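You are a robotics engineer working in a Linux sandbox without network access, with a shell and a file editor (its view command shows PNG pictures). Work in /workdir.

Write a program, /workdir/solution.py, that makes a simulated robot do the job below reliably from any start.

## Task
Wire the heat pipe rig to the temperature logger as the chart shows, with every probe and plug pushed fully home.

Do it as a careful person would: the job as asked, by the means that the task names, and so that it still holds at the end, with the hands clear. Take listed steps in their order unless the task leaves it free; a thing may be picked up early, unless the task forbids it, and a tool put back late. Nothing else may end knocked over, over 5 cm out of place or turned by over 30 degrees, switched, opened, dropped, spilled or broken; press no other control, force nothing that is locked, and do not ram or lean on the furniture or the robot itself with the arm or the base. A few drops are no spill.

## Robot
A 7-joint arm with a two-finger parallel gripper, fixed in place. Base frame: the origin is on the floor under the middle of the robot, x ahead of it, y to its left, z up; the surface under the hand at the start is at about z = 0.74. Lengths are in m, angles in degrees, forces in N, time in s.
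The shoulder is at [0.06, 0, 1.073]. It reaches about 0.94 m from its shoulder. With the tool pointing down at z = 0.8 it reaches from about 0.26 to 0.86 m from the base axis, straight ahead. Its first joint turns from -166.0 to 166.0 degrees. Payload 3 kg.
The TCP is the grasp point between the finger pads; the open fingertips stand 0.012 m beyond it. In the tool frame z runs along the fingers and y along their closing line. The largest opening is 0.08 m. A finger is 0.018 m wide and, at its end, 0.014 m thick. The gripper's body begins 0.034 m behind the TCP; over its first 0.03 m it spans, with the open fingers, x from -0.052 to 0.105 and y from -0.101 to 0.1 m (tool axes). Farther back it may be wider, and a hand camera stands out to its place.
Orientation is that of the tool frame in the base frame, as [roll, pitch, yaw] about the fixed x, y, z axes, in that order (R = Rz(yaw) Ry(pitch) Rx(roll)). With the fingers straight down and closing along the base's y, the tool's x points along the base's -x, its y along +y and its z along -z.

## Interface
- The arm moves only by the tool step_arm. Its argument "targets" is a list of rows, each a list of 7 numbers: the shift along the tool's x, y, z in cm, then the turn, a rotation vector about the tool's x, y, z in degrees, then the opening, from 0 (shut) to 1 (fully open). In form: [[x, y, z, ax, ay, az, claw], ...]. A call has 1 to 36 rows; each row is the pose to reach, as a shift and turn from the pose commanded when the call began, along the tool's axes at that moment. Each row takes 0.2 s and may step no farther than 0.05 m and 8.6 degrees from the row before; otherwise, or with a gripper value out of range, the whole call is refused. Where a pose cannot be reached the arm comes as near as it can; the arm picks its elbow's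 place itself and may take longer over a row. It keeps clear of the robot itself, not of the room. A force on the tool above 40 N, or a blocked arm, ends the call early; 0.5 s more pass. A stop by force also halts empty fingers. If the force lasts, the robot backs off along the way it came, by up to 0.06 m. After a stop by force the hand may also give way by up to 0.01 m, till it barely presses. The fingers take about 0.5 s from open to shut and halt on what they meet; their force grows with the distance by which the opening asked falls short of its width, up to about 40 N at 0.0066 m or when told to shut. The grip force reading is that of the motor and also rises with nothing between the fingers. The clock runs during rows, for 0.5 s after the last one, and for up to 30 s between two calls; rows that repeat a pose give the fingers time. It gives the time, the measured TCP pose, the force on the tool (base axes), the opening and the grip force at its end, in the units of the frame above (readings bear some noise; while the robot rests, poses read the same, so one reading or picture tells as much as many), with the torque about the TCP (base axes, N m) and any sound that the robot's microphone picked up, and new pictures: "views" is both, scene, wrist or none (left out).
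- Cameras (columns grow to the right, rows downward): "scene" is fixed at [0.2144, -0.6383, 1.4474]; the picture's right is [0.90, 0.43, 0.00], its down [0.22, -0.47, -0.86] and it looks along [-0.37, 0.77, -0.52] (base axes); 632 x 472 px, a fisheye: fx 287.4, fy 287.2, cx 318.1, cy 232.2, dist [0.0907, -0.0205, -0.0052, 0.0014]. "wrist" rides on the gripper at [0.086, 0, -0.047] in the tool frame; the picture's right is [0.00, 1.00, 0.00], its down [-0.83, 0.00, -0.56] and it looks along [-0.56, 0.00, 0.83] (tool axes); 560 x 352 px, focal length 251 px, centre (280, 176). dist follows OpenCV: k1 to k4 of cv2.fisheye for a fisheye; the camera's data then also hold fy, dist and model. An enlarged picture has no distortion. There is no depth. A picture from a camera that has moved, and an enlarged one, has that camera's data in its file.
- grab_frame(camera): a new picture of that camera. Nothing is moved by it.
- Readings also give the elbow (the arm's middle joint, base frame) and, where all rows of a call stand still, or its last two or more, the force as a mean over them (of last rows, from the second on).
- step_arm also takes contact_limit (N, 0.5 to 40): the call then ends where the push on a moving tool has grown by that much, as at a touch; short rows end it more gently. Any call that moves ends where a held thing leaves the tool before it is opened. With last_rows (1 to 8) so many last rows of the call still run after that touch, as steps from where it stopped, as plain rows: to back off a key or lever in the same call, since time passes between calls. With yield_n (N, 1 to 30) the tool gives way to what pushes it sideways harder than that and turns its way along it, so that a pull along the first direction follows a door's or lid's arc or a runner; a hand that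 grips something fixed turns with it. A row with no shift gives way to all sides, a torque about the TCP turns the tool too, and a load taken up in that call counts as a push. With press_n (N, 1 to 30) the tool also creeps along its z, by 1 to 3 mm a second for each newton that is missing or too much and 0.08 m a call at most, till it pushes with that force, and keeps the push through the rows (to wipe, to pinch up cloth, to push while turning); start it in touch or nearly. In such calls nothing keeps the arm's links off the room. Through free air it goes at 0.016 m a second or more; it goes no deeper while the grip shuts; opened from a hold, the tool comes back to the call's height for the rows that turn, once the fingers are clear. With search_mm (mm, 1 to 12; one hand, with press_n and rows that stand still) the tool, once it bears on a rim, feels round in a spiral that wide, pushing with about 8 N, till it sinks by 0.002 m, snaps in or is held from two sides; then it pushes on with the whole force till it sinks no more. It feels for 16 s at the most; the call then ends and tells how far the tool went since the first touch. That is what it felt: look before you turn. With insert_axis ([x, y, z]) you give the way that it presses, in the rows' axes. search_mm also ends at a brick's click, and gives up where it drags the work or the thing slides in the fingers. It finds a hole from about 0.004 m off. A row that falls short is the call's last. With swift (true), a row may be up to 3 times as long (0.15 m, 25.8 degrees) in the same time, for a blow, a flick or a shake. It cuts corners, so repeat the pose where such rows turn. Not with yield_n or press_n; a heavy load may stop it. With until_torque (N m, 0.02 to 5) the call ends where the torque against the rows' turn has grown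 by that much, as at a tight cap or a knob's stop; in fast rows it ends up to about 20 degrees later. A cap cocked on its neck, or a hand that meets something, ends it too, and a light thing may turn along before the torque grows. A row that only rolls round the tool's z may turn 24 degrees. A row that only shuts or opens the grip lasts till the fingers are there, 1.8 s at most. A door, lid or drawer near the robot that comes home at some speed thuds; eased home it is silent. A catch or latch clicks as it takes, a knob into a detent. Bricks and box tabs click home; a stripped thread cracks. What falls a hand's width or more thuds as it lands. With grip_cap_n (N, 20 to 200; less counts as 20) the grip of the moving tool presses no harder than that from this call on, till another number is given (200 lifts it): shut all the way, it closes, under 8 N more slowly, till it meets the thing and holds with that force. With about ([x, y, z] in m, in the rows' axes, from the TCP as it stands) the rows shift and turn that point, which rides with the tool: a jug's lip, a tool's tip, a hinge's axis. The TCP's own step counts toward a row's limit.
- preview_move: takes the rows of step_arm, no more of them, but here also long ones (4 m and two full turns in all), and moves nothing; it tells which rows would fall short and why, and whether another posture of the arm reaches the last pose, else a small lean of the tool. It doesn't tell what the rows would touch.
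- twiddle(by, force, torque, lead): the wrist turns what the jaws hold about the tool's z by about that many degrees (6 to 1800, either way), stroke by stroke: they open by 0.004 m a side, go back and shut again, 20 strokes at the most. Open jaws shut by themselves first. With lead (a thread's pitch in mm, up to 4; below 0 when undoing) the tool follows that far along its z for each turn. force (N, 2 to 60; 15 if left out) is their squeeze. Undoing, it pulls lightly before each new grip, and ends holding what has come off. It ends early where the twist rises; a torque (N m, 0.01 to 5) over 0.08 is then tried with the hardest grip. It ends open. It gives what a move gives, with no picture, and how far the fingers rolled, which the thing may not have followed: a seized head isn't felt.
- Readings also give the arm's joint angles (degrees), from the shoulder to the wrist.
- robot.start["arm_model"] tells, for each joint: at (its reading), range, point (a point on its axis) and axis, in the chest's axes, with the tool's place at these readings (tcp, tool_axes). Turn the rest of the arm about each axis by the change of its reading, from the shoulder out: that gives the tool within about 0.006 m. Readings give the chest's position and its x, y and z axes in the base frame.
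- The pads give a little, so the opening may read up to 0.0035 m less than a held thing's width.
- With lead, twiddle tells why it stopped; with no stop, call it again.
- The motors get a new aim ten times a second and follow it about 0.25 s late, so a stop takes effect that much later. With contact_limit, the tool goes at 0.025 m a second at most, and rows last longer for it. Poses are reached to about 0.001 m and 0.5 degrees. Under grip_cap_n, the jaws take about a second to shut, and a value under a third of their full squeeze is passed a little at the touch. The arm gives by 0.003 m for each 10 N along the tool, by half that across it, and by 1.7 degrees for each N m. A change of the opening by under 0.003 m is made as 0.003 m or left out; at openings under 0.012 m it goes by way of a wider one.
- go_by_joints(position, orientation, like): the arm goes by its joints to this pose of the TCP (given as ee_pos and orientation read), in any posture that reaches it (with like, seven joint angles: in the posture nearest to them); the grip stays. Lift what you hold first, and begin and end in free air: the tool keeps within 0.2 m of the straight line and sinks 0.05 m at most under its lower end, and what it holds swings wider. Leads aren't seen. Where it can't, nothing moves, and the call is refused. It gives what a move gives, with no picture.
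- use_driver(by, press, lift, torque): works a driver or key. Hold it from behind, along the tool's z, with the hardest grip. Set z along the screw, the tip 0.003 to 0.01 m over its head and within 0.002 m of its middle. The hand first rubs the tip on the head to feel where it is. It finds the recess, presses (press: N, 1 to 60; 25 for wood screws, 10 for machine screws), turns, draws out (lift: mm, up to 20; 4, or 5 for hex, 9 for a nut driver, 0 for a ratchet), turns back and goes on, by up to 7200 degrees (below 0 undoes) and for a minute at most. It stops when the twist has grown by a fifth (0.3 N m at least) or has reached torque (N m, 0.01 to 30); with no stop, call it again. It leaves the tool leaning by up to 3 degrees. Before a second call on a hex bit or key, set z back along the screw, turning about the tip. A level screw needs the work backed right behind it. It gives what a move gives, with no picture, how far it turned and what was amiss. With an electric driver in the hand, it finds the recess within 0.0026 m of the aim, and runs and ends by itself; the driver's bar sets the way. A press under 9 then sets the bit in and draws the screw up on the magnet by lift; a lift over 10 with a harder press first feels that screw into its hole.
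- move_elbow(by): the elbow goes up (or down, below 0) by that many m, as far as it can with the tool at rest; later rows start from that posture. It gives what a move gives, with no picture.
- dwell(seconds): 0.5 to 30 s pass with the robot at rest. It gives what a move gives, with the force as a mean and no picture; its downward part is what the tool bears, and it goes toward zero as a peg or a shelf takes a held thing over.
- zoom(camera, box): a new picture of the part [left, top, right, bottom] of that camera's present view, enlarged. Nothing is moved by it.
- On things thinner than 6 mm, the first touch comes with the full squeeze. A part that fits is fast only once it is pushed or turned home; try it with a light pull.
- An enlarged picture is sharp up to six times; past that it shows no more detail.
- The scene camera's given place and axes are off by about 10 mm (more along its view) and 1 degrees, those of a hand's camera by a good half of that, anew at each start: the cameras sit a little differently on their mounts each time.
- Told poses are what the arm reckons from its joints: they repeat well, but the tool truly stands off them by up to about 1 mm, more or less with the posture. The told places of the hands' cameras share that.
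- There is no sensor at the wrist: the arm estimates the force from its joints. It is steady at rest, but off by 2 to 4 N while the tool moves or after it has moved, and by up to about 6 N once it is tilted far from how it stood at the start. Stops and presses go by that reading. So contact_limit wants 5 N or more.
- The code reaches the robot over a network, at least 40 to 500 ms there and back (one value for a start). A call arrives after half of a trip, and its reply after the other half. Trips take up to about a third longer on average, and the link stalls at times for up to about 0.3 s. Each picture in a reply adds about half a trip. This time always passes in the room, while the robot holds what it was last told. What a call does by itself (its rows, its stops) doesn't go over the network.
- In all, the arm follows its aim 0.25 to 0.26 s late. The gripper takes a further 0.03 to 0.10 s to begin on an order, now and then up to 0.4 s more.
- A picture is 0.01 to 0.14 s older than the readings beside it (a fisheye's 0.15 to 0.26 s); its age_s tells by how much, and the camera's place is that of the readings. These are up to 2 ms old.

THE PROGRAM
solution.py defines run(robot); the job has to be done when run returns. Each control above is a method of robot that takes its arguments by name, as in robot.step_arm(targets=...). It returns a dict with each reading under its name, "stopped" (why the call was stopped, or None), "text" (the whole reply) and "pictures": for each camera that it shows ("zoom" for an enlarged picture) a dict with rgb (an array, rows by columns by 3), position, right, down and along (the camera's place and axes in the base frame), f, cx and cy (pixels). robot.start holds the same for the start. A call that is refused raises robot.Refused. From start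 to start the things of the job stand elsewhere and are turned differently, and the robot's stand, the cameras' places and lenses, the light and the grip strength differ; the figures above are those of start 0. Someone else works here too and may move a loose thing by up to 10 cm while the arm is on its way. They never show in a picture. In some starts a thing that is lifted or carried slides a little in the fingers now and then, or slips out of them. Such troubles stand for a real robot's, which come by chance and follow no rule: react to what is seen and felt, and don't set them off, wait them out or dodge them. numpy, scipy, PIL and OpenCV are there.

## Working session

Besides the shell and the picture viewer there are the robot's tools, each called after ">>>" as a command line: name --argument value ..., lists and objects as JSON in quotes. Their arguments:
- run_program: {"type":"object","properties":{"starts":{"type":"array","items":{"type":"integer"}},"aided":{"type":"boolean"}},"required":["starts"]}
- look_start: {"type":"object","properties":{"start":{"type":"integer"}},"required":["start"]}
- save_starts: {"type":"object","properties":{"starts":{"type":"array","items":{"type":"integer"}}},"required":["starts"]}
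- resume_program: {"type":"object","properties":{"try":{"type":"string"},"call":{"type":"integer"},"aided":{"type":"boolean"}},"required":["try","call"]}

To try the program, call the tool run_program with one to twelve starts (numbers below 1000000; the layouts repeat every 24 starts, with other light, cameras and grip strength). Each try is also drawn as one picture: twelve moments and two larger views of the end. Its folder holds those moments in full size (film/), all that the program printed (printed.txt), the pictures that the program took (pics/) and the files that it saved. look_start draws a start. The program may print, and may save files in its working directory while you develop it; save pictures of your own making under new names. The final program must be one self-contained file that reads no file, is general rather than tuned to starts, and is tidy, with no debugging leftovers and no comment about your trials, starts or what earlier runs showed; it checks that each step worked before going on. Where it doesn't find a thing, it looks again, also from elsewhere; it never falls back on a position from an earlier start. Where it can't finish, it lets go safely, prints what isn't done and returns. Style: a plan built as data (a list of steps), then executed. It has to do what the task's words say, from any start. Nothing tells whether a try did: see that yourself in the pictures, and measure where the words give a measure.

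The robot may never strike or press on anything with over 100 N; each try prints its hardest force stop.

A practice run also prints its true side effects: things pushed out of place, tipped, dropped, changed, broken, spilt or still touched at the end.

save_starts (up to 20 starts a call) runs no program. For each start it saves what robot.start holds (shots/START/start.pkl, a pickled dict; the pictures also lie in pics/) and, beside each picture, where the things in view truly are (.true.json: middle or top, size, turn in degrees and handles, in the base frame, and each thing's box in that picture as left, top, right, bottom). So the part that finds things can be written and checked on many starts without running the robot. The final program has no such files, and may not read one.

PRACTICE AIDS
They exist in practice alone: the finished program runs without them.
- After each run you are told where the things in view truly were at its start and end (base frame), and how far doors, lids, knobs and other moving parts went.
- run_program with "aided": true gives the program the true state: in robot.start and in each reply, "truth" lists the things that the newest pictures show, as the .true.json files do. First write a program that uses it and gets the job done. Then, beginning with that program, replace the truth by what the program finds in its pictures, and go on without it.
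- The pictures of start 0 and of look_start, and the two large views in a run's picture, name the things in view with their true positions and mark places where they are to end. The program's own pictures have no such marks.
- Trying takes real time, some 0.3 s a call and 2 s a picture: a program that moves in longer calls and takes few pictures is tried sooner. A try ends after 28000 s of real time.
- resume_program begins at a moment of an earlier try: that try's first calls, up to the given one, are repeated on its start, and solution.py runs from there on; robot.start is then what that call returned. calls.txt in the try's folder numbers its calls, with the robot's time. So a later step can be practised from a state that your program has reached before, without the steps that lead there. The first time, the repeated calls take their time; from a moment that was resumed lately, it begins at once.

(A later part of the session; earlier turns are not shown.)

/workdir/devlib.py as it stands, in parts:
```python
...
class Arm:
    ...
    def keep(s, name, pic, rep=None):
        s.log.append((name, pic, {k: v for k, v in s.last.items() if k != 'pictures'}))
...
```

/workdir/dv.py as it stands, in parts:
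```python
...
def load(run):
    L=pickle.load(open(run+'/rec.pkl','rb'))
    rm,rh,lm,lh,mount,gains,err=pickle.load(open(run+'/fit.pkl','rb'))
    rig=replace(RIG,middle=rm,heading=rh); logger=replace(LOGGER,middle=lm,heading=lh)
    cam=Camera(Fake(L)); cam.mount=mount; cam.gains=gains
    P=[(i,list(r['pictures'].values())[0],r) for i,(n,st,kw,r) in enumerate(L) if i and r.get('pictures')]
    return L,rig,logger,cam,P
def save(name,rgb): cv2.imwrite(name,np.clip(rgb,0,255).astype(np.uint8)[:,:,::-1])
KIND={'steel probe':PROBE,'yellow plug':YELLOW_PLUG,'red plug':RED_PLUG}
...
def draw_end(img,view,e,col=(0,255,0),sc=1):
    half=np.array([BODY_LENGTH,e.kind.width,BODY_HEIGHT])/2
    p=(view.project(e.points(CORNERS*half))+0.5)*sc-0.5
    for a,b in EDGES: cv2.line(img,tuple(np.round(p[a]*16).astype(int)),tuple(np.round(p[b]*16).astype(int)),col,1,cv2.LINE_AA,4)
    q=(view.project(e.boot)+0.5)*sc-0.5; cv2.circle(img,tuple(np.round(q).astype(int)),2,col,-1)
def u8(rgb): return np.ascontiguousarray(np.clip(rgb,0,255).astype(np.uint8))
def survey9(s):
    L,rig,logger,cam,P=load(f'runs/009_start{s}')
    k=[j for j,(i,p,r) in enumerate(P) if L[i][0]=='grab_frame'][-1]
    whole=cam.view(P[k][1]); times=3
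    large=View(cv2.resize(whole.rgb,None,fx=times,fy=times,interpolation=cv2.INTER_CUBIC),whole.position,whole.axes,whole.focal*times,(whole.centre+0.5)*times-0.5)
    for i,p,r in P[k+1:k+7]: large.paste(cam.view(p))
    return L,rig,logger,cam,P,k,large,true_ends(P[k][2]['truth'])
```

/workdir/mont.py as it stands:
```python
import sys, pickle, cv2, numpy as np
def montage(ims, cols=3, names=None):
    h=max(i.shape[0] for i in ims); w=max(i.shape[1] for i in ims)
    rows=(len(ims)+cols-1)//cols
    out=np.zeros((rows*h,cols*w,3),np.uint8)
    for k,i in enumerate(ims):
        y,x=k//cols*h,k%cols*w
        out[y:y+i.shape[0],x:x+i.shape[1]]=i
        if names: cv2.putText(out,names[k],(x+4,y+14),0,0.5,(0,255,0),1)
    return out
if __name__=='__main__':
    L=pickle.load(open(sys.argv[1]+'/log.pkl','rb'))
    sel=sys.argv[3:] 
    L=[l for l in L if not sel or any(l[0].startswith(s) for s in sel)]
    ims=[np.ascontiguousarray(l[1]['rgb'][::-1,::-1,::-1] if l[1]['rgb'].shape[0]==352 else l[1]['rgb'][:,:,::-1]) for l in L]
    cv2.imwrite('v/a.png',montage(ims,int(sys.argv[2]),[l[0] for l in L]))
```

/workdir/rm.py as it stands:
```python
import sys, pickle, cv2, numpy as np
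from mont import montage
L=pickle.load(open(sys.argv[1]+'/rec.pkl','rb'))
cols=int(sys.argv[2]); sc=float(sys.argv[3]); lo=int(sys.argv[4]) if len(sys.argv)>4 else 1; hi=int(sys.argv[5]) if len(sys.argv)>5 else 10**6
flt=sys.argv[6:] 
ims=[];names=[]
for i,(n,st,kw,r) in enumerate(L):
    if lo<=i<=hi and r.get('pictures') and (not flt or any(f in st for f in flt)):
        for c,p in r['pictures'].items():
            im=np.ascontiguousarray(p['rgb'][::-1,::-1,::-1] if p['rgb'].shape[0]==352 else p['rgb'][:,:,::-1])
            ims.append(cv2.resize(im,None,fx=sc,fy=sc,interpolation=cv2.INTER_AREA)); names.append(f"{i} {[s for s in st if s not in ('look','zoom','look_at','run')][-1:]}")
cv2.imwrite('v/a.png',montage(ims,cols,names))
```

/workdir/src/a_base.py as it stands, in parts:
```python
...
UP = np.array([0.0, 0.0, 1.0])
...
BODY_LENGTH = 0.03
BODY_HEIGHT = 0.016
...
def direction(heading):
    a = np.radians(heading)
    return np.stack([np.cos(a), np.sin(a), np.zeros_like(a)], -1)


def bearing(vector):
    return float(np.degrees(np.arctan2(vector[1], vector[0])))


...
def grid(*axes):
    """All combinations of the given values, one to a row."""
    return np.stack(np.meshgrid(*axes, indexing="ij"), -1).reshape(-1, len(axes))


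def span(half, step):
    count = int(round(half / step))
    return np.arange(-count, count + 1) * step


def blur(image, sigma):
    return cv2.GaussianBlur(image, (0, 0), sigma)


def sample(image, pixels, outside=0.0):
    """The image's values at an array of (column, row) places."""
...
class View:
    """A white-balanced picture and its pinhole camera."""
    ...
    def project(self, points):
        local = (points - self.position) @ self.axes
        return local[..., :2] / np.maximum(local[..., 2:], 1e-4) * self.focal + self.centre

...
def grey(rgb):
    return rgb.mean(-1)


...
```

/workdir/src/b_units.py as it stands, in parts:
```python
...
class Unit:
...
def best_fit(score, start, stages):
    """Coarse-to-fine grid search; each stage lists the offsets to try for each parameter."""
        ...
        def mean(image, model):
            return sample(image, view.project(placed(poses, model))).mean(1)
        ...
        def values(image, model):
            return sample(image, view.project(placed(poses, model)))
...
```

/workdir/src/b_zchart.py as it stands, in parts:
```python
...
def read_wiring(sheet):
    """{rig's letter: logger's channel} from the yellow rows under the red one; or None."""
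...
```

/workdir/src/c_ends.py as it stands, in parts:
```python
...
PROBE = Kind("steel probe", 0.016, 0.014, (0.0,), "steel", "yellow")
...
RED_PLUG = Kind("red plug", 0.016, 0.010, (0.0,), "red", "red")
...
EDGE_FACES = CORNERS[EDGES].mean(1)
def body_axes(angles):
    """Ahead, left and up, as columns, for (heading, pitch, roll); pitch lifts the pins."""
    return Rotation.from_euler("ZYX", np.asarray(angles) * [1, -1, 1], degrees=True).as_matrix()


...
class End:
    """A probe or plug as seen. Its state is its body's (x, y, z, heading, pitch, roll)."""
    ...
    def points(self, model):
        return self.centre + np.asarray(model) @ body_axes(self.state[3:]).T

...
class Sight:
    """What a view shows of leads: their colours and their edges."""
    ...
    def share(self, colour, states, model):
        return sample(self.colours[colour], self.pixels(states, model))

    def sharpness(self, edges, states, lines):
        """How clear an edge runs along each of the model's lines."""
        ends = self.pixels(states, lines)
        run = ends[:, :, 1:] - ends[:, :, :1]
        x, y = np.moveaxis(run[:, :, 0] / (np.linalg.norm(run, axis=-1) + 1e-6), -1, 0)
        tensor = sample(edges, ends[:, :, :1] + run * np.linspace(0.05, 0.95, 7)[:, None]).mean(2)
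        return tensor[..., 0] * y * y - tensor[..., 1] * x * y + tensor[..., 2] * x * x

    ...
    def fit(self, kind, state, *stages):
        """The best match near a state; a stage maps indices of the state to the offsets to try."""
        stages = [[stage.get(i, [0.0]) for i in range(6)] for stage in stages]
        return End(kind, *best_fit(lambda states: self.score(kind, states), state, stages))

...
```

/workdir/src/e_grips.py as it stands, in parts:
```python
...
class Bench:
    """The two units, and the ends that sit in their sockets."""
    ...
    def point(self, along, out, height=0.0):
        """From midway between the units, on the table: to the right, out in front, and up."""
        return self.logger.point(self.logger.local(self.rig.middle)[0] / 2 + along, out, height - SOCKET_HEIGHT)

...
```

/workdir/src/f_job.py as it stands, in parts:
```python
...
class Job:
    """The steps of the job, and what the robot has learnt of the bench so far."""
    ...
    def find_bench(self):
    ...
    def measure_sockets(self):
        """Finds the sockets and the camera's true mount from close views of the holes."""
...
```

```bash
cd /workdir && cat > t11.py <<'E'
import dv
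from dv import *
rows=[]; pats=[]
_rc=read_column; _gp=glyph_pattern
def gp(ink):
    p=_gp(ink); pats.append(p); return p
def rc(cells,symbols):
    rows.append(np.hstack(cells)); pats.clear()
    r=_rc(cells,symbols)
    if r:
        M=np.array(pats[:4])@np.array(pats[4:]).T; S=np.sort(M,1)
        print('   best',np.round(S[:,-1],2),'margin',np.round(S[:,-1]-S[:,-2],2),end='')
    return r
dv.read_column=rc; dv.glyph_pattern=gp
for s in (0,1,2,3,5,9,10,11,12,13,14,15):
    L,rig,logger,cam,P=load(f'runs/009_start{s}')
    k=[j for j,(i,p,r) in enumerate(P) if L[i][0]=='zoom'][0]
    view=cam.view(P[k][1]); b=Bench(rig,logger)
    sheet=sample(view.rgb,view.project(b.point(span(0.3,0.0008)[None],-0.15,np.arange(0.38,0.05,-0.0008)[:,None])))
    if s==13: keep=sheet
    print(' ',s,''.join((read_wiring(sheet) or {}).values()))
im=np.vstack([np.hstack(rows[i:i+2]) for i in range(0,len(rows)-1,2)])
im=np.repeat(im[...,None],3,2); keep=np.pad(keep,((0,0),(0,im.shape[1]-keep.shape[1]),(0,0)))
save('v/a.png',cv2.resize(np.vstack([im,keep]),None,fx=0.7,fy=0.7,interpolation=cv2.INTER_AREA))
E
python t11.py 2>&1 | tail -14 | cut -c1-200
```

```text
   best [0.89 0.88 0.92 0.97] margin [1.11 0.3  0.41 0.21]   best [0.85 0.89 0.6  0.69] margin [0.56 0.42 0.42 0.24]  0 2143
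   best [0.9  0.94 0.97 0.99] margin [1.14 0.28 0.42 0.22]   best [0.93 0.94 0.7  0.67] margin [0.59 0.43 0.52 0.14]  1 2143
   best [0.9  0.93 0.95 0.98] margin [1.09 0.29 0.4  0.23]   best [0.91 0.93 0.66 0.73] margin [0.64 0.48 0.49 0.28]  2 2143
   best [0.88 0.91 0.91 0.98] margin [1.07 0.29 0.36 0.23]   best [0.9  0.92 0.68 0.63] margin [0.63 0.42 0.5  0.07]  3 2143
   best [0.93 0.94 0.96 0.99] margin [1.18 0.27 0.4  0.25]   best [0.95 0.93 0.69 0.64] margin [0.6  0.45 0.5  0.07]  5 2143
   best [0.93 0.92 0.97 0.99] margin [1.19 0.26 0.39 0.26]   best [0.95 0.94 0.68 0.67] margin [0.58 0.4  0.5  0.13]  9 2143
   best [0.92 0.91 0.97 0.98] margin [1.14 0.25 0.39 0.24]   best [0.91 0.93 0.66 0.62] margin [0.63 0.43 0.47 0.04]  10 2143
   best [0.89 0.94 0.94 0.97] margin [1.11 0.29 0.38 0.2 ]   best [0.91 0.91 0.64 0.66] margin [0.63 0.43 0.43 0.16]  11 2143
   best [0.91 0.94 0.95 0.99] margin [1.13 0.29 0.38 0.23]   best [0.88 0.93 0.68 0.69] margin [0.59 0.45 0.49 0.16]  12 2143
   best [0.87 0.9  0.94 0.96] margin [1.06 0.27 0.37 0.19]   best [0.88 0.91 0.66 0.68] margin [0.59 0.4  0.46 0.17]  13 2143
   best [0.92 0.91 0.93 0.97] margin [1.13 0.32 0.39 0.21]   best [0.87 0.92 0.73 0.65] margin [0.58 0.43 0.58 0.09]  14 2143
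   best [0.89 0.89 0.91 0.97] margin [1.1  0.3  0.35 0.2 ]   best [0.86 0.93 0.59 0.68] margin [0.58 0.46 0.39 0.17]  15 2143
```

View /workdir/v/a.png

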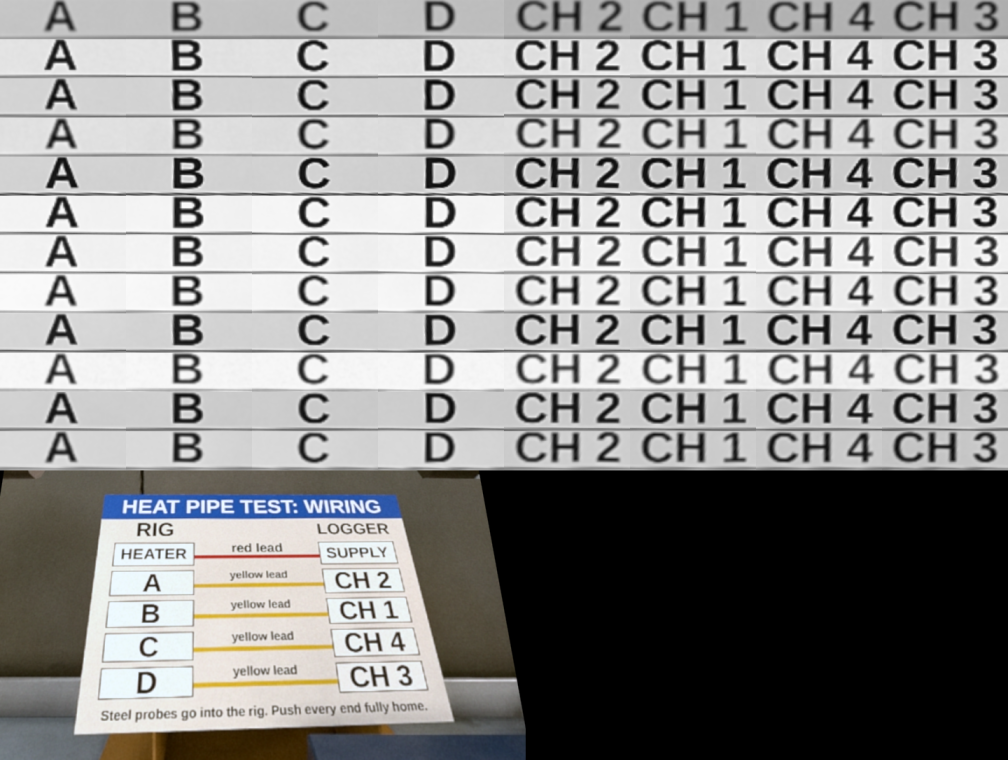

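```bash
cd /workdir && cat > src/b_zchart.py <<'E'


# ---------------------------------------------------------------- the chart

GLYPHS = {"A": "..#.. .###. .#.#. .#.#. ##### #...# #...#", "1": ".##.. #.#.. ..#.. ..#.. ..#.. ..#.. #####",
          "B": "####. #...# #...# ####. #...# #...# ####.", "2": ".###. #...# ....# ...#. ..#.. .#... #####",
          "C": ".###. #...# #.... #.... #.... #...# .###.", "3": ".###. #...# ....# ..##. ....# #...# .###.",
          "D": "####. #...# #...# #...# #...# #...# ####.", "4": "...#. ..##. .#.#. #..#. ##### ...#. ...#."}


def chart_lines(sheet):
    """The ends of the chart's five coloured lines in an upright picture, from the top down; or None."""
    warmth = blur((sheet[..., 0] - sheet[..., 2]) / (sheet[..., 0] + 8), 0.8)
    thin = cv2.morphologyEx(warmth, cv2.MORPH_TOPHAT, np.ones((15, 1), np.uint8))
    _, labels, stats, _ = cv2.connectedComponentsWithStats((thin > 0.15).astype(np.uint8))
    lines = []
    for label in np.flatnonzero(stats[1:, cv2.CC_STAT_WIDTH] > 80) + 1:
        y, x = np.nonzero(labels == label)
        line = np.polyfit(x, y, 1)
        if np.std(y - np.polyval(line, x)) < 3:
            lines.append([(end, np.polyval(line, end)) for end in (x.min(), x.max())])
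    for five in itertools.combinations(sorted(lines, key=lambda line: line[0][1])[:12], 5):
        five = np.array(five, np.float32)
        evenly_spaced = np.abs(np.diff(five, 2, axis=0)).max() < 8
        if evenly_spaced and np.diff(five[:, 0, 1]).min() > 20:
            return five
    return None


def pattern(glyph):
    small = blur(cv2.resize(np.float32(glyph), (15, 21), interpolation=cv2.INTER_AREA), 1.2).ravel()
    return (small - small.mean()) / (np.linalg.norm(small - small.mean()) + 1e-6)


def last_glyph(cell):
    """The mask of the rightmost letter or digit in a grey picture; blank if there is none."""
    ink = cell < (np.median(cell) + np.percentile(cell, 2)) / 2
    _, labels, stats, _ = cv2.connectedComponentsWithStats(ink.astype(np.uint8))
    for label in np.argsort(-stats[1:, cv2.CC_STAT_LEFT]) + 1:
        x, y, width, height, _ = stats[label]
        if 0.4 * len(cell) < height < 0.95 * len(cell) and 0.3 * height < width < 1.5 * height:
            return labels[y:y + height, x:x + width] == label
    return np.zeros((1, 1))


def read_column(cells, symbols):
    """The symbol that each picture ends with, each symbol once; or None if that is not clear."""
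    known = [pattern([[dot == "#" for dot in row] for row in GLYPHS[symbol].split()]) for symbol in symbols]
    likeness = np.array([pattern(last_glyph(cell)) for cell in cells]) @ np.transpose(known)
    rows, picks = linear_sum_assignment(-likeness)
    return [symbols[pick] for pick in picks] if likeness[rows, picks].min() > 0.6 else None


def read_wiring(sheet):
    """{the rig's letter: the logger's channel} from the four rows under the heater's; or None."""
    lines = chart_lines(sheet)
    if lines is None:
        return None
    to_sheet, _ = cv2.findHomography(grid(np.arange(5.0), [0.0, 1.0])[:, [1, 0]], lines.reshape(-1, 2))

    def cell(row, left):        # in units of a line's length and of the lines' spacing
        places = np.meshgrid(left + np.linspace(0.04, 0.57, 180), row + np.linspace(-0.46, 0.32, 58))
        return sample(grey(sheet), cv2.perspectiveTransform(np.stack(places, -1), to_sheet))

    letters = read_column([cell(row, -0.6) for row in range(1, 5)], "ABCD")
    digits = read_column([cell(row, 1.0) for row in range(1, 5)], "1234")
    return dict(zip(letters, digits)) if letters and digits else None
E
cat > t11.py <<'E'
import dv
from dv import *
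_l=linear_sum_assignment
def lsa(M):
    M=-M; S=np.sort(M,1); print('   best',np.round(S[:,-1],2),'margin',np.round(S[:,-1]-S[:,-2],2),end='')
    return _l(-M)
dv.linear_sum_assignment=lsa
for s in (0,1,2,3,5,9,10,11,12,13,14,15):
    L,rig,logger,cam,P=load(f'runs/009_start{s}')
    k=[j for j,(i,p,r) in enumerate(P) if L[i][0]=='zoom'][0]
    view=cam.view(P[k][1]); b=Bench(rig,logger)
    sheet=sample(view.rgb,view.project(b.point(span(0.3,0.0008)[None],-0.15,np.arange(0.38,0.05,-0.0008)[:,None])))
    print(' ',s,''.join((read_wiring(sheet) or {}).values()))
E
python t11.py 2>&1 | tail -14 | cut -c1-200; python rm.py runs/012_start0 4 0.62 200 330 look_in_hand
```

```text
   best [0.87 0.87 0.93 0.94] margin [1.15 0.18 0.35 0.2 ]   best [0.88 0.91 0.8  0.84] margin [0.36 0.49 0.96 0.33]  0 2143
   best [0.85 0.91 0.9  0.91] margin [1.17 0.17 0.35 0.2 ]   best [0.85 0.97 0.85 0.88] margin [0.32 0.48 1.02 0.32]  1 2143
   best [0.85 0.9  0.94 0.9 ] margin [1.1  0.18 0.34 0.21]   best [0.91 0.96 0.81 0.86] margin [0.4  0.48 0.95 0.38]  2 2143
   best [0.89 0.9  0.94 0.92] margin [1.17 0.18 0.33 0.2 ]   best [0.89 0.96 0.83 0.88] margin [0.35 0.5  1.01 0.29]  3 2143
   best [0.86 0.9  0.93 0.91] margin [1.19 0.18 0.33 0.2 ]   best [0.86 0.96 0.8  0.88] margin [0.34 0.5  0.96 0.29]  5 2143
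   best [0.9  0.87 0.94 0.91] margin [1.2  0.17 0.33 0.2 ]   best [0.88 0.96 0.86 0.88] margin [0.38 0.45 1.05 0.31]  9 2143
   best [0.89 0.88 0.93 0.92] margin [1.18 0.19 0.34 0.2 ]   best [0.91 0.96 0.77 0.86] margin [0.38 0.48 0.92 0.28]  10 2143
   best [0.91 0.89 0.91 0.93] margin [1.17 0.14 0.36 0.21]   best [0.88 0.97 0.79 0.88] margin [0.35 0.49 0.92 0.32]  11 2143
   best [0.89 0.9  0.95 0.92] margin [1.18 0.18 0.33 0.2 ]   best [0.88 0.96 0.86 0.9 ] margin [0.36 0.51 1.03 0.33]  12 2143
   best [0.88 0.9  0.94 0.94] margin [1.16 0.17 0.34 0.21]   best [0.83 0.95 0.79 0.86] margin [0.32 0.51 0.96 0.31]  13 2143
   best [0.89 0.87 0.93 0.92] margin [1.17 0.17 0.34 0.21]   best [0.9  0.95 0.85 0.84] margin [0.36 0.48 1.01 0.31]  14 2143
   best [0.85 0.88 0.92 0.94] margin [1.17 0.23 0.35 0.2 ]   best [0.88 0.95 0.79 0.87] margin [0.35 0.53 0.94 0.33]  15 2143
```

View /workdir/v/a.png

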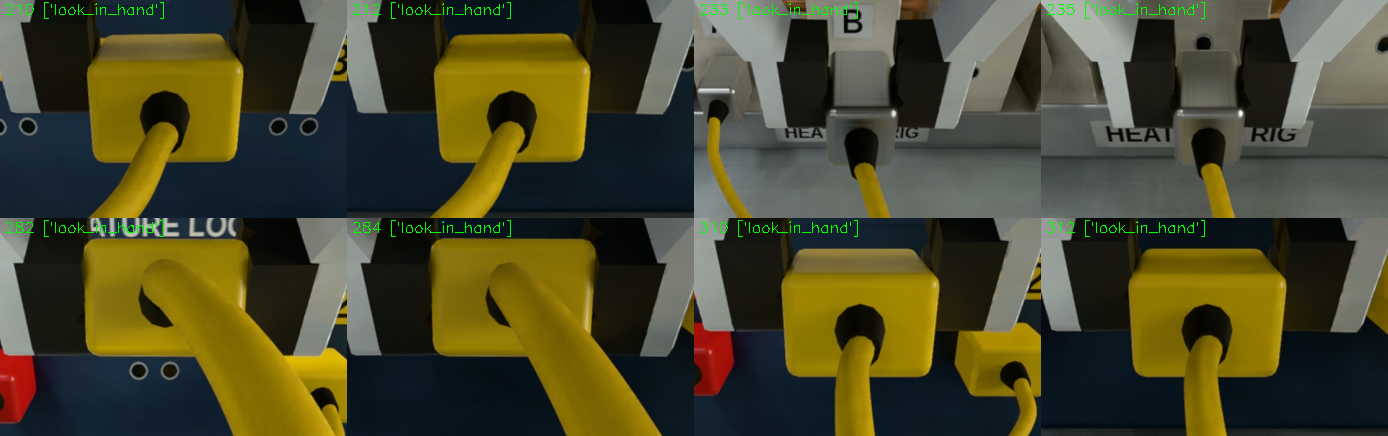

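```bash
cd /workdir && cat >> dv.py <<'E'
import os
class Replay:
    class Refused(Exception): pass
    def __init__(s,L): s.L=L; s.i=0; s.start=L[0][3]
    def __getattr__(s,name):
        def call(**kw):
            s.i+=1
            while s.L[s.i][0]!=name: s.i+=1
            return s.L[s.i][3]
        return call
def calib(run,chart=True):
    L=pickle.load(open(run+'/rec.pkl','rb'))
    if not os.path.exists(run+'/fit.pkl'):
        job=Job(Replay(L)); job.find_bench()
        job.robot.i=[i for i,x in enumerate(L) if 'measure_sockets' in x[1]][0]-1
        job.measure_sockets(); b=job.bench
        pickle.dump((b.rig.middle,b.rig.heading,b.logger.middle,b.logger.heading,job.camera.mount,job.camera.gains,0),open(run+'/fit.pkl','wb'))
    return load(run)
E
cat > mkheld.py <<'E'
from dv import *
out=[]
for run in sys.argv[1:]:
    L,rig,logger,cam,P=calib(run)
    for i,p,r in P:
        if 'look_in_hand' in L[i][1]:
            pr=[j for j in range(i) if 'ee_pos' in L[j][3]][-1]; q=L[pr][3]
            pos=np.array(q['ee_pos']); A=Rotation.from_euler('xyz',q['orientation'],degrees=True).as_matrix(); h=bearing(A[:,1])-90
            T=[t for t in r.get('truth',[]) if t['name'] in KIND]
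            if not T: continue
            t=min(T,key=lambda t:np.linalg.norm(np.array(t['centre'])-pos))
            k=KIND[t['name']]; pitch=t.get('tilt',0)-90
            c=np.array(t['centre'])-body_axes([h,pitch,0])[:,0]*(0 if k is RED_PLUG else 0.002)
            if np.linalg.norm(c-pos)>0.03: continue
            v=cam.view(p)
            out.append((run,i,t['name'],np.clip(v.rgb,0,255).astype(np.uint8),v.position,v.axes,v.focal,v.centre,pos,h,abs(q['orientation'][1]),np.r_[c,h,pitch,0]))
    del L,P
pickle.dump(out,open('v/held.pkl','wb')); print(len(out))
E
python mkheld.py runs/012_start{0,2,3,11,13,14} runs/010_start{2,3,9} 2>&1 | tail -3
cat > t12.py <<'E'
from dv import *
import dv,time
D=pickle.load(open('v/held.pkl','rb'))
def held_score(self,kind,states):
    lines, faces_seen = self.outline(kind, states)
    weights = np.choose(faces_seen, [0, 1, CRE]) * np.where(EDGE_FACES[:, 0] == 0, 0.3, 1) * np.where(EDGE_FACES[:,0]<0,1,np.where(EDGE_FACES[:,2]>0,1,0))
    outline = np.sum(self.sharpness(self.edges, states, lines) * weights, 1) / weights.sum(1)
    ring=direction(np.arange(0,360,30.))[:,[2,0,1]]
    boot=self.share("black",states,ring*0.0027-[BODY_LENGTH/2+0.001,0,0]).mean(1)-self.share("black",states,ring*0.005-[BODY_LENGTH/2,0,0]).mean(1)
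    return 0.7*outline+0.3*boot
CRE=0.4
def held(self,kind,state):
    axes=body_axes([state[3],0,0])
    def states(x): return np.c_[state[:3]+x[:,:3]@axes.T, np.full(len(x),state[3]), x[:,3], np.zeros(len(x))]
    x,v=best_fit(lambda x:held_score(self,kind,states(x)),np.zeros(4),[(span(0.008,0.002),[0],span(0.008,0.0005),span(21,3)),(span(0.002,0.0005),span(0.0009,0.0003),span(0.0008,0.0002),span(3,1))])
    return End(kind,states(x[None])[0],v)
R=[];ims=[]
for run,i,name,rgb,p,a,f,c,pos,h,tilt,true in D[::2]:
    v=View(rgb.astype(np.float32),p,a,f,c); k=KIND[name]
    guess=np.r_[pos+direction(h)*(0.005 if tilt>15 else 0.002)-0.009*UP,h,0,0]
    t=time.time(); e=held(Sight(v,guess[:3]),k,guess); t=time.time()-t
    d=(e.centre-true[:3])@body_axes([h,0,0])*1000; tip=(e.points([0.029,0,0])-End(k,true).points([0.029,0,0]))[2]*1000
    R.append((name,tilt>15,*d,e.state[4]-true[4],tip,e.score))
    if abs(tip)>2 or abs(true[4])>6:
        print(run[-12:],i,name,round(tilt),np.round(d,1),'pitch',e.state[4],true[4],'tip',round(tip,1),round(e.score,2))
        im=u8(rgb); draw_end(im,v,e); draw_end(im,v,End(k,true),(255,0,255)); ims.append(cv2.resize(im[::-1,::-1,::-1],None,fx=.6,fy=.6))
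for key in sorted(set(r[:2] for r in R)):
    X=np.array([r[2:] for r in R if r[:2]==key]); print(key,len(X),'mean',np.round(X.mean(0),1),'std',np.round(X.std(0),1),'minscore',X[:,-1].min().round(2))
from mont import montage
if ims: cv2.imwrite('v/a.png',montage(ims[:16],4,['']*16))
print(t)
E
python t12.py 2>&1 | tail -40 | cut -c1-200
```

```text
150
s/012_start2 523 yellow plug 23 [ 1.1 -0.2 -0.5] pitch -3.0 0.0 tip -2.0 0.84
s/012_start2 597 yellow plug 23 [-0.6  0.1  1.5] pitch 2.0 0.0 tip 2.5 0.84
s/012_start3 60 red plug 5 [ 3.4  0.7 -5.4] pitch -15.0 0.0 tip -12.9 0.74
s/012_start3 99 red plug 23 [ 2.1  0.7 -3.4] pitch -14.0 0.0 tip -10.4 0.79
s/012_start3 140 steel probe 5 [ 2.3  0.7 -6.7] pitch -19.0 3.0 tip -17.7 0.75
s/012_start3 166 yellow plug 23 [ 0.8  0.7 -2.5] pitch -9.0 0.0 tip -7.0 0.83
s/012_start3 208 steel probe 5 [ 7.6 -0.1 -9.3] pitch -19.0 2.0 tip -19.8 0.64
s/012_start3 233 yellow plug 23 [-1.1  0.9 -0.8] pitch -3.0 0.0 tip -2.3 0.82
s/012_start3 257 steel probe 5 [ 6.6  0.5 -7.1] pitch -17.0 0.0 tip -15.6 0.65
s/012_start3 282 yellow plug 23 [ 3.8  0.6 -1.4] pitch -6.0 0.0 tip -4.4 0.72
s/012_start3 358 yellow plug 23 [ 1.4  0.5 -1.3] pitch -3.0 -1.0 tip -2.3 0.74
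s/012_start3 386 yellow plug 23 [ 3.7  1.  -2.1] pitch -12.0 -2.0 tip -7.1 0.8
s/012_start3 432 yellow plug 23 [-0.6  0.3 -2.1] pitch -12.0 -1.0 tip -7.7 0.82
s/012_start3 534 yellow plug 23 [ 2.6  0.9 -2.3] pitch -9.0 -2.0 tip -5.8 0.78
/012_start11 122 red plug 5 [3.2 1.  0.8] pitch 3.0 0.0 tip 2.3 0.86
/012_start11 147 red plug 23 [ 1.1  0.5 -4.5] pitch -22.0 0.0 tip -15.4 0.9
/012_start11 197 yellow plug 23 [ 0.5  1.1 -4.6] pitch -21.0 0.0 tip -15.0 0.89
/012_start11 246 yellow plug 23 [-0.4  0.8 -4.1] pitch -20.0 1.0 tip -14.5 0.92
/012_start11 344 yellow plug 23 [-0.5  0.9 -5.3] pitch -23.0 3.0 tip -18.1 0.9
/012_start13 123 red plug 23 [ 5.8  1.7 -2.6] pitch -9.0 0.0 tip -7.1 0.68
/012_start13 147 steel probe 5 [ 1.7  2.2 -7.9] pitch -22.0 0.0 tip -18.8 0.67
/012_start13 172 yellow plug 23 [ 4.6  2.5 -1.8] pitch -6.0 0.0 tip -4.8 0.72
/012_start13 220 yellow plug 23 [ 5.8  2.1 -1.5] pitch -3.0 5.0 tip -5.6 0.71
/012_start13 244 steel probe 5 [ 4.5  1.3 -9.7] pitch -23.0 3.0 tip -22.5 0.7
/012_start13 270 yellow plug 23 [ 7.6  1.1 -3.2] pitch -12.0 0.0 tip -9.2 0.52
/012_start13 321 yellow plug 23 [-5.4  1.9 -3. ] pitch -12.0 3.0 tip -10.5 0.57
/012_start13 465 yellow plug 23 [-3.9  2.  -3.3] pitch -19.0 0.0 tip -12.7 0.7
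/012_start14 78 red plug 5 [ 3.1 -0.3 -2.2] pitch 0.0 0.0 tip -2.2 0.85
/012_start14 104 red plug 23 [ 1.1  0.1 -5.2] pitch -20.0 0.0 tip -15.1 0.88
/012_start14 127 steel probe 5 [ 2.7 -0.5 -1.4] pitch -3.0 0.0 tip -2.9 0.75
/012_start14 152 yellow plug 23 [ 0.2  0.6 -5.8] pitch -23.0 0.0 tip -17.1 0.91
/012_start14 200 yellow plug 23 [-0.8  0.7 -4.8] pitch -18.0 0.0 tip -13.8 0.89
/012_start14 248 yellow plug 23 [ 0.1  0.9 -4.7] pitch -18.0 0.0 tip -13.7 0.89
/012_start14 271 steel probe 5 [ 0.1  0.1 -1. ] pitch -2.0 0.0 tip -2.0 0.77
/012_start14 296 yellow plug 23 [-0.6  1.  -5. ] pitch -17.0 0.0 tip -13.5 0.89
('red plug', False) 9 mean [ 3.7  0.4 -1.9 -1.2 -2.5  0.8] std [2.1 0.7 1.8 5.3 3.9 0.1] minscore 0.68
('red plug', True) 6 mean [  3.7   0.5  -4.2 -15.5 -11.9   0.8] std [2.4 0.6 1.1 5.2 3.5 0.1] minscore 0.68
('steel probe', False) 21 mean [ 1.7  0.2 -2.  -6.3 -5.2  0.7] std [3.3 0.9 3.8 9.2 8.2 0.1] minscore 0.57
('yellow plug', True) 39 mean [ 1.   0.5 -2.3 -9.1 -6.8  0.8] std [2.5 0.8 2.1 8.6 6.3 0.1] minscore 0.52
0.15177369117736816
```

```bash
cd /workdir && python - <<'E'
import re
s=open('t12.py').read()
a=s.index('def held_score'); b=s.index('CRE=0.4')
s=s[:a]+'''def held_score(self,kind,states):
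    lines, faces_seen = self.outline(kind, states)
    sharp=self.sharpness(self.edges, states, lines)
    rear=EDGE_FACES[:,0]<0; top=EDGE_FACES[:,2]>0; front=EDGE_FACES[:,0]>0
    ft=np.flatnonzero(top&front)[0]; rt=np.flatnonzero(top&rear)[0]
    seen=faces_seen[:,ft]>0
    far=np.where(seen,sharp[:,ft],sharp[:,rt])
    ring=direction(np.arange(0,360,30.))[:,[2,0,1]]
    boot=self.share("black",states,ring*0.0027-[BODY_LENGTH/2+0.001,0,0]).mean(1)-self.share("black",states,ring*0.005-[BODY_LENGTH/2,0,0]).mean(1)
    beyond=grid([1.],np.linspace(-0.3,0.3,5)*kind.width,BODY_HEIGHT/2+np.array([0.001,0.002,0.003]))
    o=np.where(seen,self.share(kind.body_colour,states,beyond*[0.014,1,1]).mean(1),self.share(kind.body_colour,states,beyond*[-0.014,1,1]).mean(1))
    return 0.4*sharp[:,rear&~top].mean(1)+0.1*sharp[:,rt]+0.3*far+0.2*boot-(0.3*o if kind is not PROBE else 0)-0.001*np.abs(states[:,4])
'''+s[b:]
s=s.replace("D[::2]","D[int(sys.argv[1])::2]").replace("[0],span(0.008,0.0005)","span(0.001,0.001),span(0.008,0.0005)").replace("abs(tip)>2 ","abs(tip)>3 ")
open('t12.py','w').write(s)
E
python t12.py 0 2>&1 | tail -30 | cut -c1-200;  python t12.py 1 2>&1 | tail -30 | cut -c1-200
```

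```text
s/012_start0 282 yellow plug 23 [ 1.4 -1.4  1.1] pitch -4.0 -14.0 tip 6.1 0.78
s/012_start0 334 steel probe 5 [ 0.7 -1.3  3.3] pitch 11.0 0.0 tip 8.8 0.77
s/012_start2 77 red plug 5 [-4.9  0.1  5.8] pitch -3.0 -10.0 tip 9.3 0.79
s/012_start2 126 red plug 5 [3.7 0.5 0. ] pitch 0.0 -9.0 tip 4.5 0.82
s/012_start2 177 red plug 5 [1.4 0.6 2. ] pitch -4.0 -9.0 tip 4.5 0.84
s/012_start2 227 red plug 5 [-5.9  0.3  6.1] pitch 3.0 0.0 tip 7.6 0.74
s/012_start3 60 red plug 5 [ 7.9  1.1 -4.9] pitch 1.0 0.0 tip -4.4 0.61
s/012_start3 140 steel probe 5 [ 8.3  1.1 -8.8] pitch -19.0 3.0 tip -19.8 0.81
s/012_start3 208 steel probe 5 [-2.4  0.9 -6. ] pitch -17.0 2.0 tip -15.5 0.77
s/012_start3 233 yellow plug 23 [ 1.9  1.3 -3.1] pitch -11.0 0.0 tip -8.6 0.87
s/012_start3 257 steel probe 5 [ 1.1  0.9 -5.3] pitch -18.0 0.0 tip -14.3 0.8
s/012_start3 310 yellow plug 23 [-1.1  0.5 -2.3] pitch -13.0 -1.0 tip -8.4 0.85
s/012_start3 386 yellow plug 23 [ 3.2  1.1 -1.7] pitch -10.0 -2.0 tip -5.7 0.85
s/012_start3 432 yellow plug 23 [ 3.9  0.7 -1. ] pitch -6.0 -1.0 tip -3.6 0.84
s/012_start3 483 yellow plug 23 [ 3.1  1.6 -1.7] pitch -6.0 -1.0 tip -4.3 0.86
/012_start13 147 steel probe 5 [ 1.2  2.9 -7.9] pitch -21.0 0.0 tip -18.3 0.75
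/012_start13 244 steel probe 5 [ 2.   2.  -7.9] pitch -24.0 3.0 tip -21.2 0.81
/012_start13 465 yellow plug 23 [ 0.1  2.4 -1.5] pitch -10.0 0.0 tip -6.5 0.85
/012_start14 127 steel probe 5 [ 0.2 -0.5  4. ] pitch 13.0 0.0 tip 10.5 0.77
('red plug', False) 9 mean [1.9 0.5 0.4 3.6 2.2 0.8] std [4.2 0.8 3.5 2.8 4.4 0.1] minscore 0.61
('red plug', True) 6 mean [ 1.2  0.4  0.2 -0.3  0.   0.9] std [1.1 0.9 0.5 0.7 0.6 0. ] minscore 0.81
('steel probe', False) 21 mean [ 1.8  0.3 -1.9 -5.  -4.4  0.8] std [ 1.9  1.2  3.3 10.2  8.3  0. ] minscore 0.72
('yellow plug', True) 39 mean [ 0.4  0.6 -0.2 -1.8 -1.1  0.9] std [1.2 1.1 1.  3.6 2.7 0. ] minscore 0.68
0.3277428150177002
s/012_start0 284 yellow plug 23 [4.1 0.  1.1] pitch -6.0 -14.0 tip 5.1 0.78
s/012_start2 79 red plug 5 [ 2.1 -0.1 -1.4] pitch -12.0 -10.0 tip -2.4 0.7
s/012_start2 128 red plug 5 [ 3.6 -0.7 -1.5] pitch -11.0 -9.0 tip -2.5 0.63
s/012_start2 179 red plug 5 [ 2.3 -0.2 -1. ] pitch -11.0 -9.0 tip -2.0 0.64
s/012_start3 62 red plug 5 [ 2.6  0.2 -2.1] pitch -5.0 0.0 tip -4.6 0.58
s/012_start3 142 steel probe 5 [ 1.7  1.1 -6.4] pitch -19.0 3.0 tip -17.4 0.78
s/012_start3 210 steel probe 5 [-2.   0.7 -6.6] pitch -21.0 2.0 tip -18.0 0.8
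s/012_start3 235 yellow plug 23 [-0.3  0.5 -1.3] pitch -5.0 0.0 tip -3.8 0.87
s/012_start3 259 steel probe 5 [ 2.   1.4 -5.5] pitch -19.0 0.0 tip -14.9 0.78
s/012_start3 284 yellow plug 23 [ 0.2  0.2 -1.5] pitch -6.0 0.0 tip -4.5 0.86
s/012_start3 360 yellow plug 23 [ 1.2  0.3 -1.5] pitch -6.0 -1.0 tip -4.1 0.63
s/012_start3 434 yellow plug 23 [ 0.4  0.  -1.5] pitch -9.0 -1.0 tip -5.6 0.86
s/012_start3 485 yellow plug 23 [-0.6  0.5 -2.6] pitch -11.0 -1.0 tip -7.7 0.88
/012_start13 98 red plug 5 [1.8 2.9 1.3] pitch 11.0 0.0 tip 6.8 0.61
/012_start13 351 yellow plug 23 [ 0.6  2.8 -0.6] pitch -10.0 -4.0 tip -3.7 0.85
/012_start13 518 yellow plug 23 [-0.6  2.2 -1.3] pitch -12.0 -5.0 tip -4.8 0.84
/012_start14 177 steel probe 5 [ 2.   0.5 -2.3] pitch -2.0 0.0 tip -3.3 0.81
('red plug', False) 9 mean [ 3.   0.3 -1.5 -0.1 -1.5  0.6] std [1.7 1.  1.4 4.4 3.1 0. ] minscore 0.58
('red plug', True) 6 mean [ 1.8  0.7 -0.1 -0.5 -0.4  0.8] std [1.5 1.  0.6 0.8 0.5 0. ] minscore 0.79
('steel probe', False) 21 mean [ 2.7  0.6 -2.1 -3.8 -4.   0.8] std [2.2 1.2 1.9 7.3 5.3 0. ] minscore 0.76
('yellow plug', True) 39 mean [ 0.2  0.4 -0.2 -1.4 -0.9  0.9] std [1.1 1.1 0.8 3.  2.2 0. ] minscore 0.63
0.3402886390686035
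```

View /workdir/v/a.png

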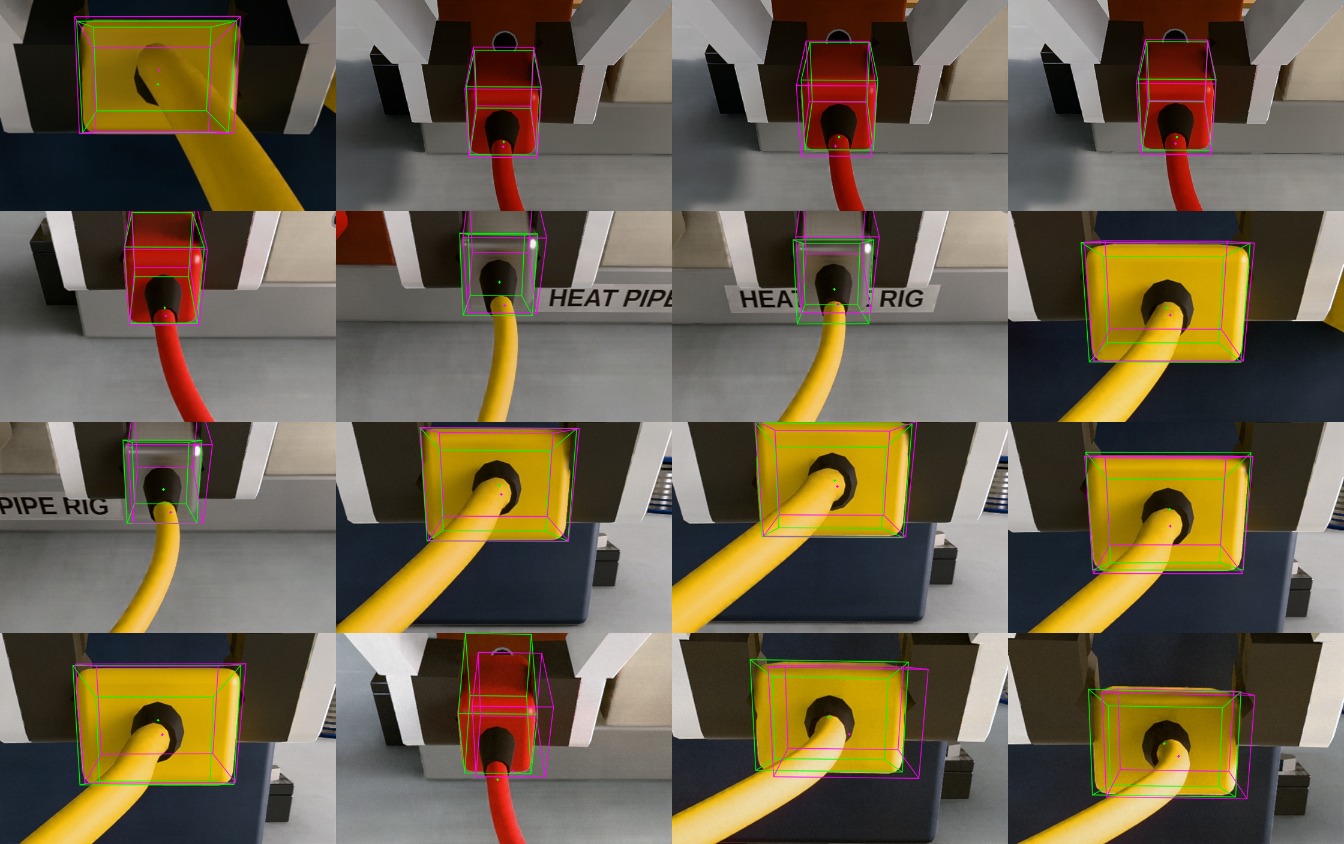

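```bash
cd /workdir && cat > slides.py <<'E'
"""per carry: change of the held end's pose relative to the tool; and ends that jump between two calls"""
from dv import *
def ends(r): return [t for t in r.get('truth',[]) if t['name'] in KIND]
for run in sys.argv[1:]:
    L=pickle.load(open(run+'/rec.pkl','rb')); out=[]; last=None; prev=None
    for i,(n,st,kw,r) in enumerate(L):
        if 'ee_pos' not in r: continue
        p=np.array(r['ee_pos']); A=Rotation.from_euler('xyz',r['orientation'],degrees=True).as_matrix(); T=ends(r)
        held=None
        if T and r['grasp_force']>15 and r['grip_width']>0.005:
            t=min(T,key=lambda t:np.linalg.norm(np.array(t['centre'])-p))
            if np.linalg.norm(np.array(t['centre'])-p)<0.04:
                held=((np.array(t['centre'])-p)@A*1000, t.get('tilt',0)+r['orientation'][1])
        if held and last and 'press' not in st and (np.linalg.norm(held[0]-last[0])>2.2 or abs(held[1]-last[1])>6):
            out.append(f"{i}:{st[-3][:7]}{np.round(held[0]-last[0]).astype(int).tolist()}{held[1]-last[1]:+.0f}")
        if last and not held and r['grasp_force']>15 and r['grip_width']<0.005: out.append(f'{i}:LOST')
        last=held
        if prev and r['grasp_force']<15 and prev[1]<15:
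            for t in T:
                same=[u for u in prev[0] if u['name']==t['name']]
                if len(same)==len([u for u in T if u['name']==t['name']]) and same:
                    d=min(np.linalg.norm(np.array(u['centre'])-t['centre']) for u in same)
                    if d>0.015 and np.linalg.norm(np.array(t['centre'])-p)>0.06 and len(T)==10: out.append(f"{i}:JUMP {t['name']} {d:.3f}")
        prev=(T,r['grasp_force'])
    print(run[-12:],' '.join(out))
E
python slides.py runs/012_start{0,2,3,11,13,14} runs/010_start{2,3,9} 2>&1 | cut -c1-600; python - <<'E'
import pickle
L=pickle.load(open('/workdir/runs/012_start13/rec.pkl','rb'))
print([ (i,x[0]) for i,x in enumerate(L) if 'measure_sockets' in x[1] and x[0]=='zoom'])
print(pickle.load(open('/workdir/runs/012_start13/fit.pkl','rb')))
print(pickle.load(open('/workdir/runs/009_start13/fit.pkl','rb')))
E
```

```text
s/012_start0 
s/012_start2 427:JUMP yellow plug 0.061 507:JUMP yellow plug 0.059 581:JUMP yellow plug 0.057
s/012_start3 294:JUMP yellow plug 0.059 338:lay_dow[2, 0, 2]-1
/012_start11 
/012_start13 170:move[2, 0, -1]+0 328:move[0, 0, 3]+4 520:insert[6, 0, 1]-20
/012_start14 
s/010_start2 
s/010_start3 
s/010_start9 172:move[1, -2, 1]+0 236:move[2, 0, 0]-1 281:move[2, -1, 1]+0
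[(5, 'zoom'), (7, 'zoom'), (9, 'zoom'), (11, 'zoom'), (14, 'zoom'), (16, 'zoom')]
(array([0.61313379, 0.39717182, 0.78242908]), np.float64(45.01547445646749), array([0.85766393, 0.15342652, 0.78242908]), np.float64(44.97279845067966), array([ 0.00097801, -0.00081721,  0.00838894, -0.0113242 , -0.0198198 ,
       -0.00719596]), array([0.9347404, 0.9802628, 1.0955156], dtype=float32), 0)
(array([0.61282064, 0.3965985 , 0.78105864]), np.float64(45.05854277133703), array([0.85768046, 0.15304953, 0.78105864]), np.float64(45.024511357996175), array([ 0.0006206 , -0.00177292,  0.00872401, -0.01037586, -0.01864151,
       -0.00774762]), array([0.93446875, 0.98086804, 1.0974175 ], dtype=float32), 0.00017329674821597076)
```

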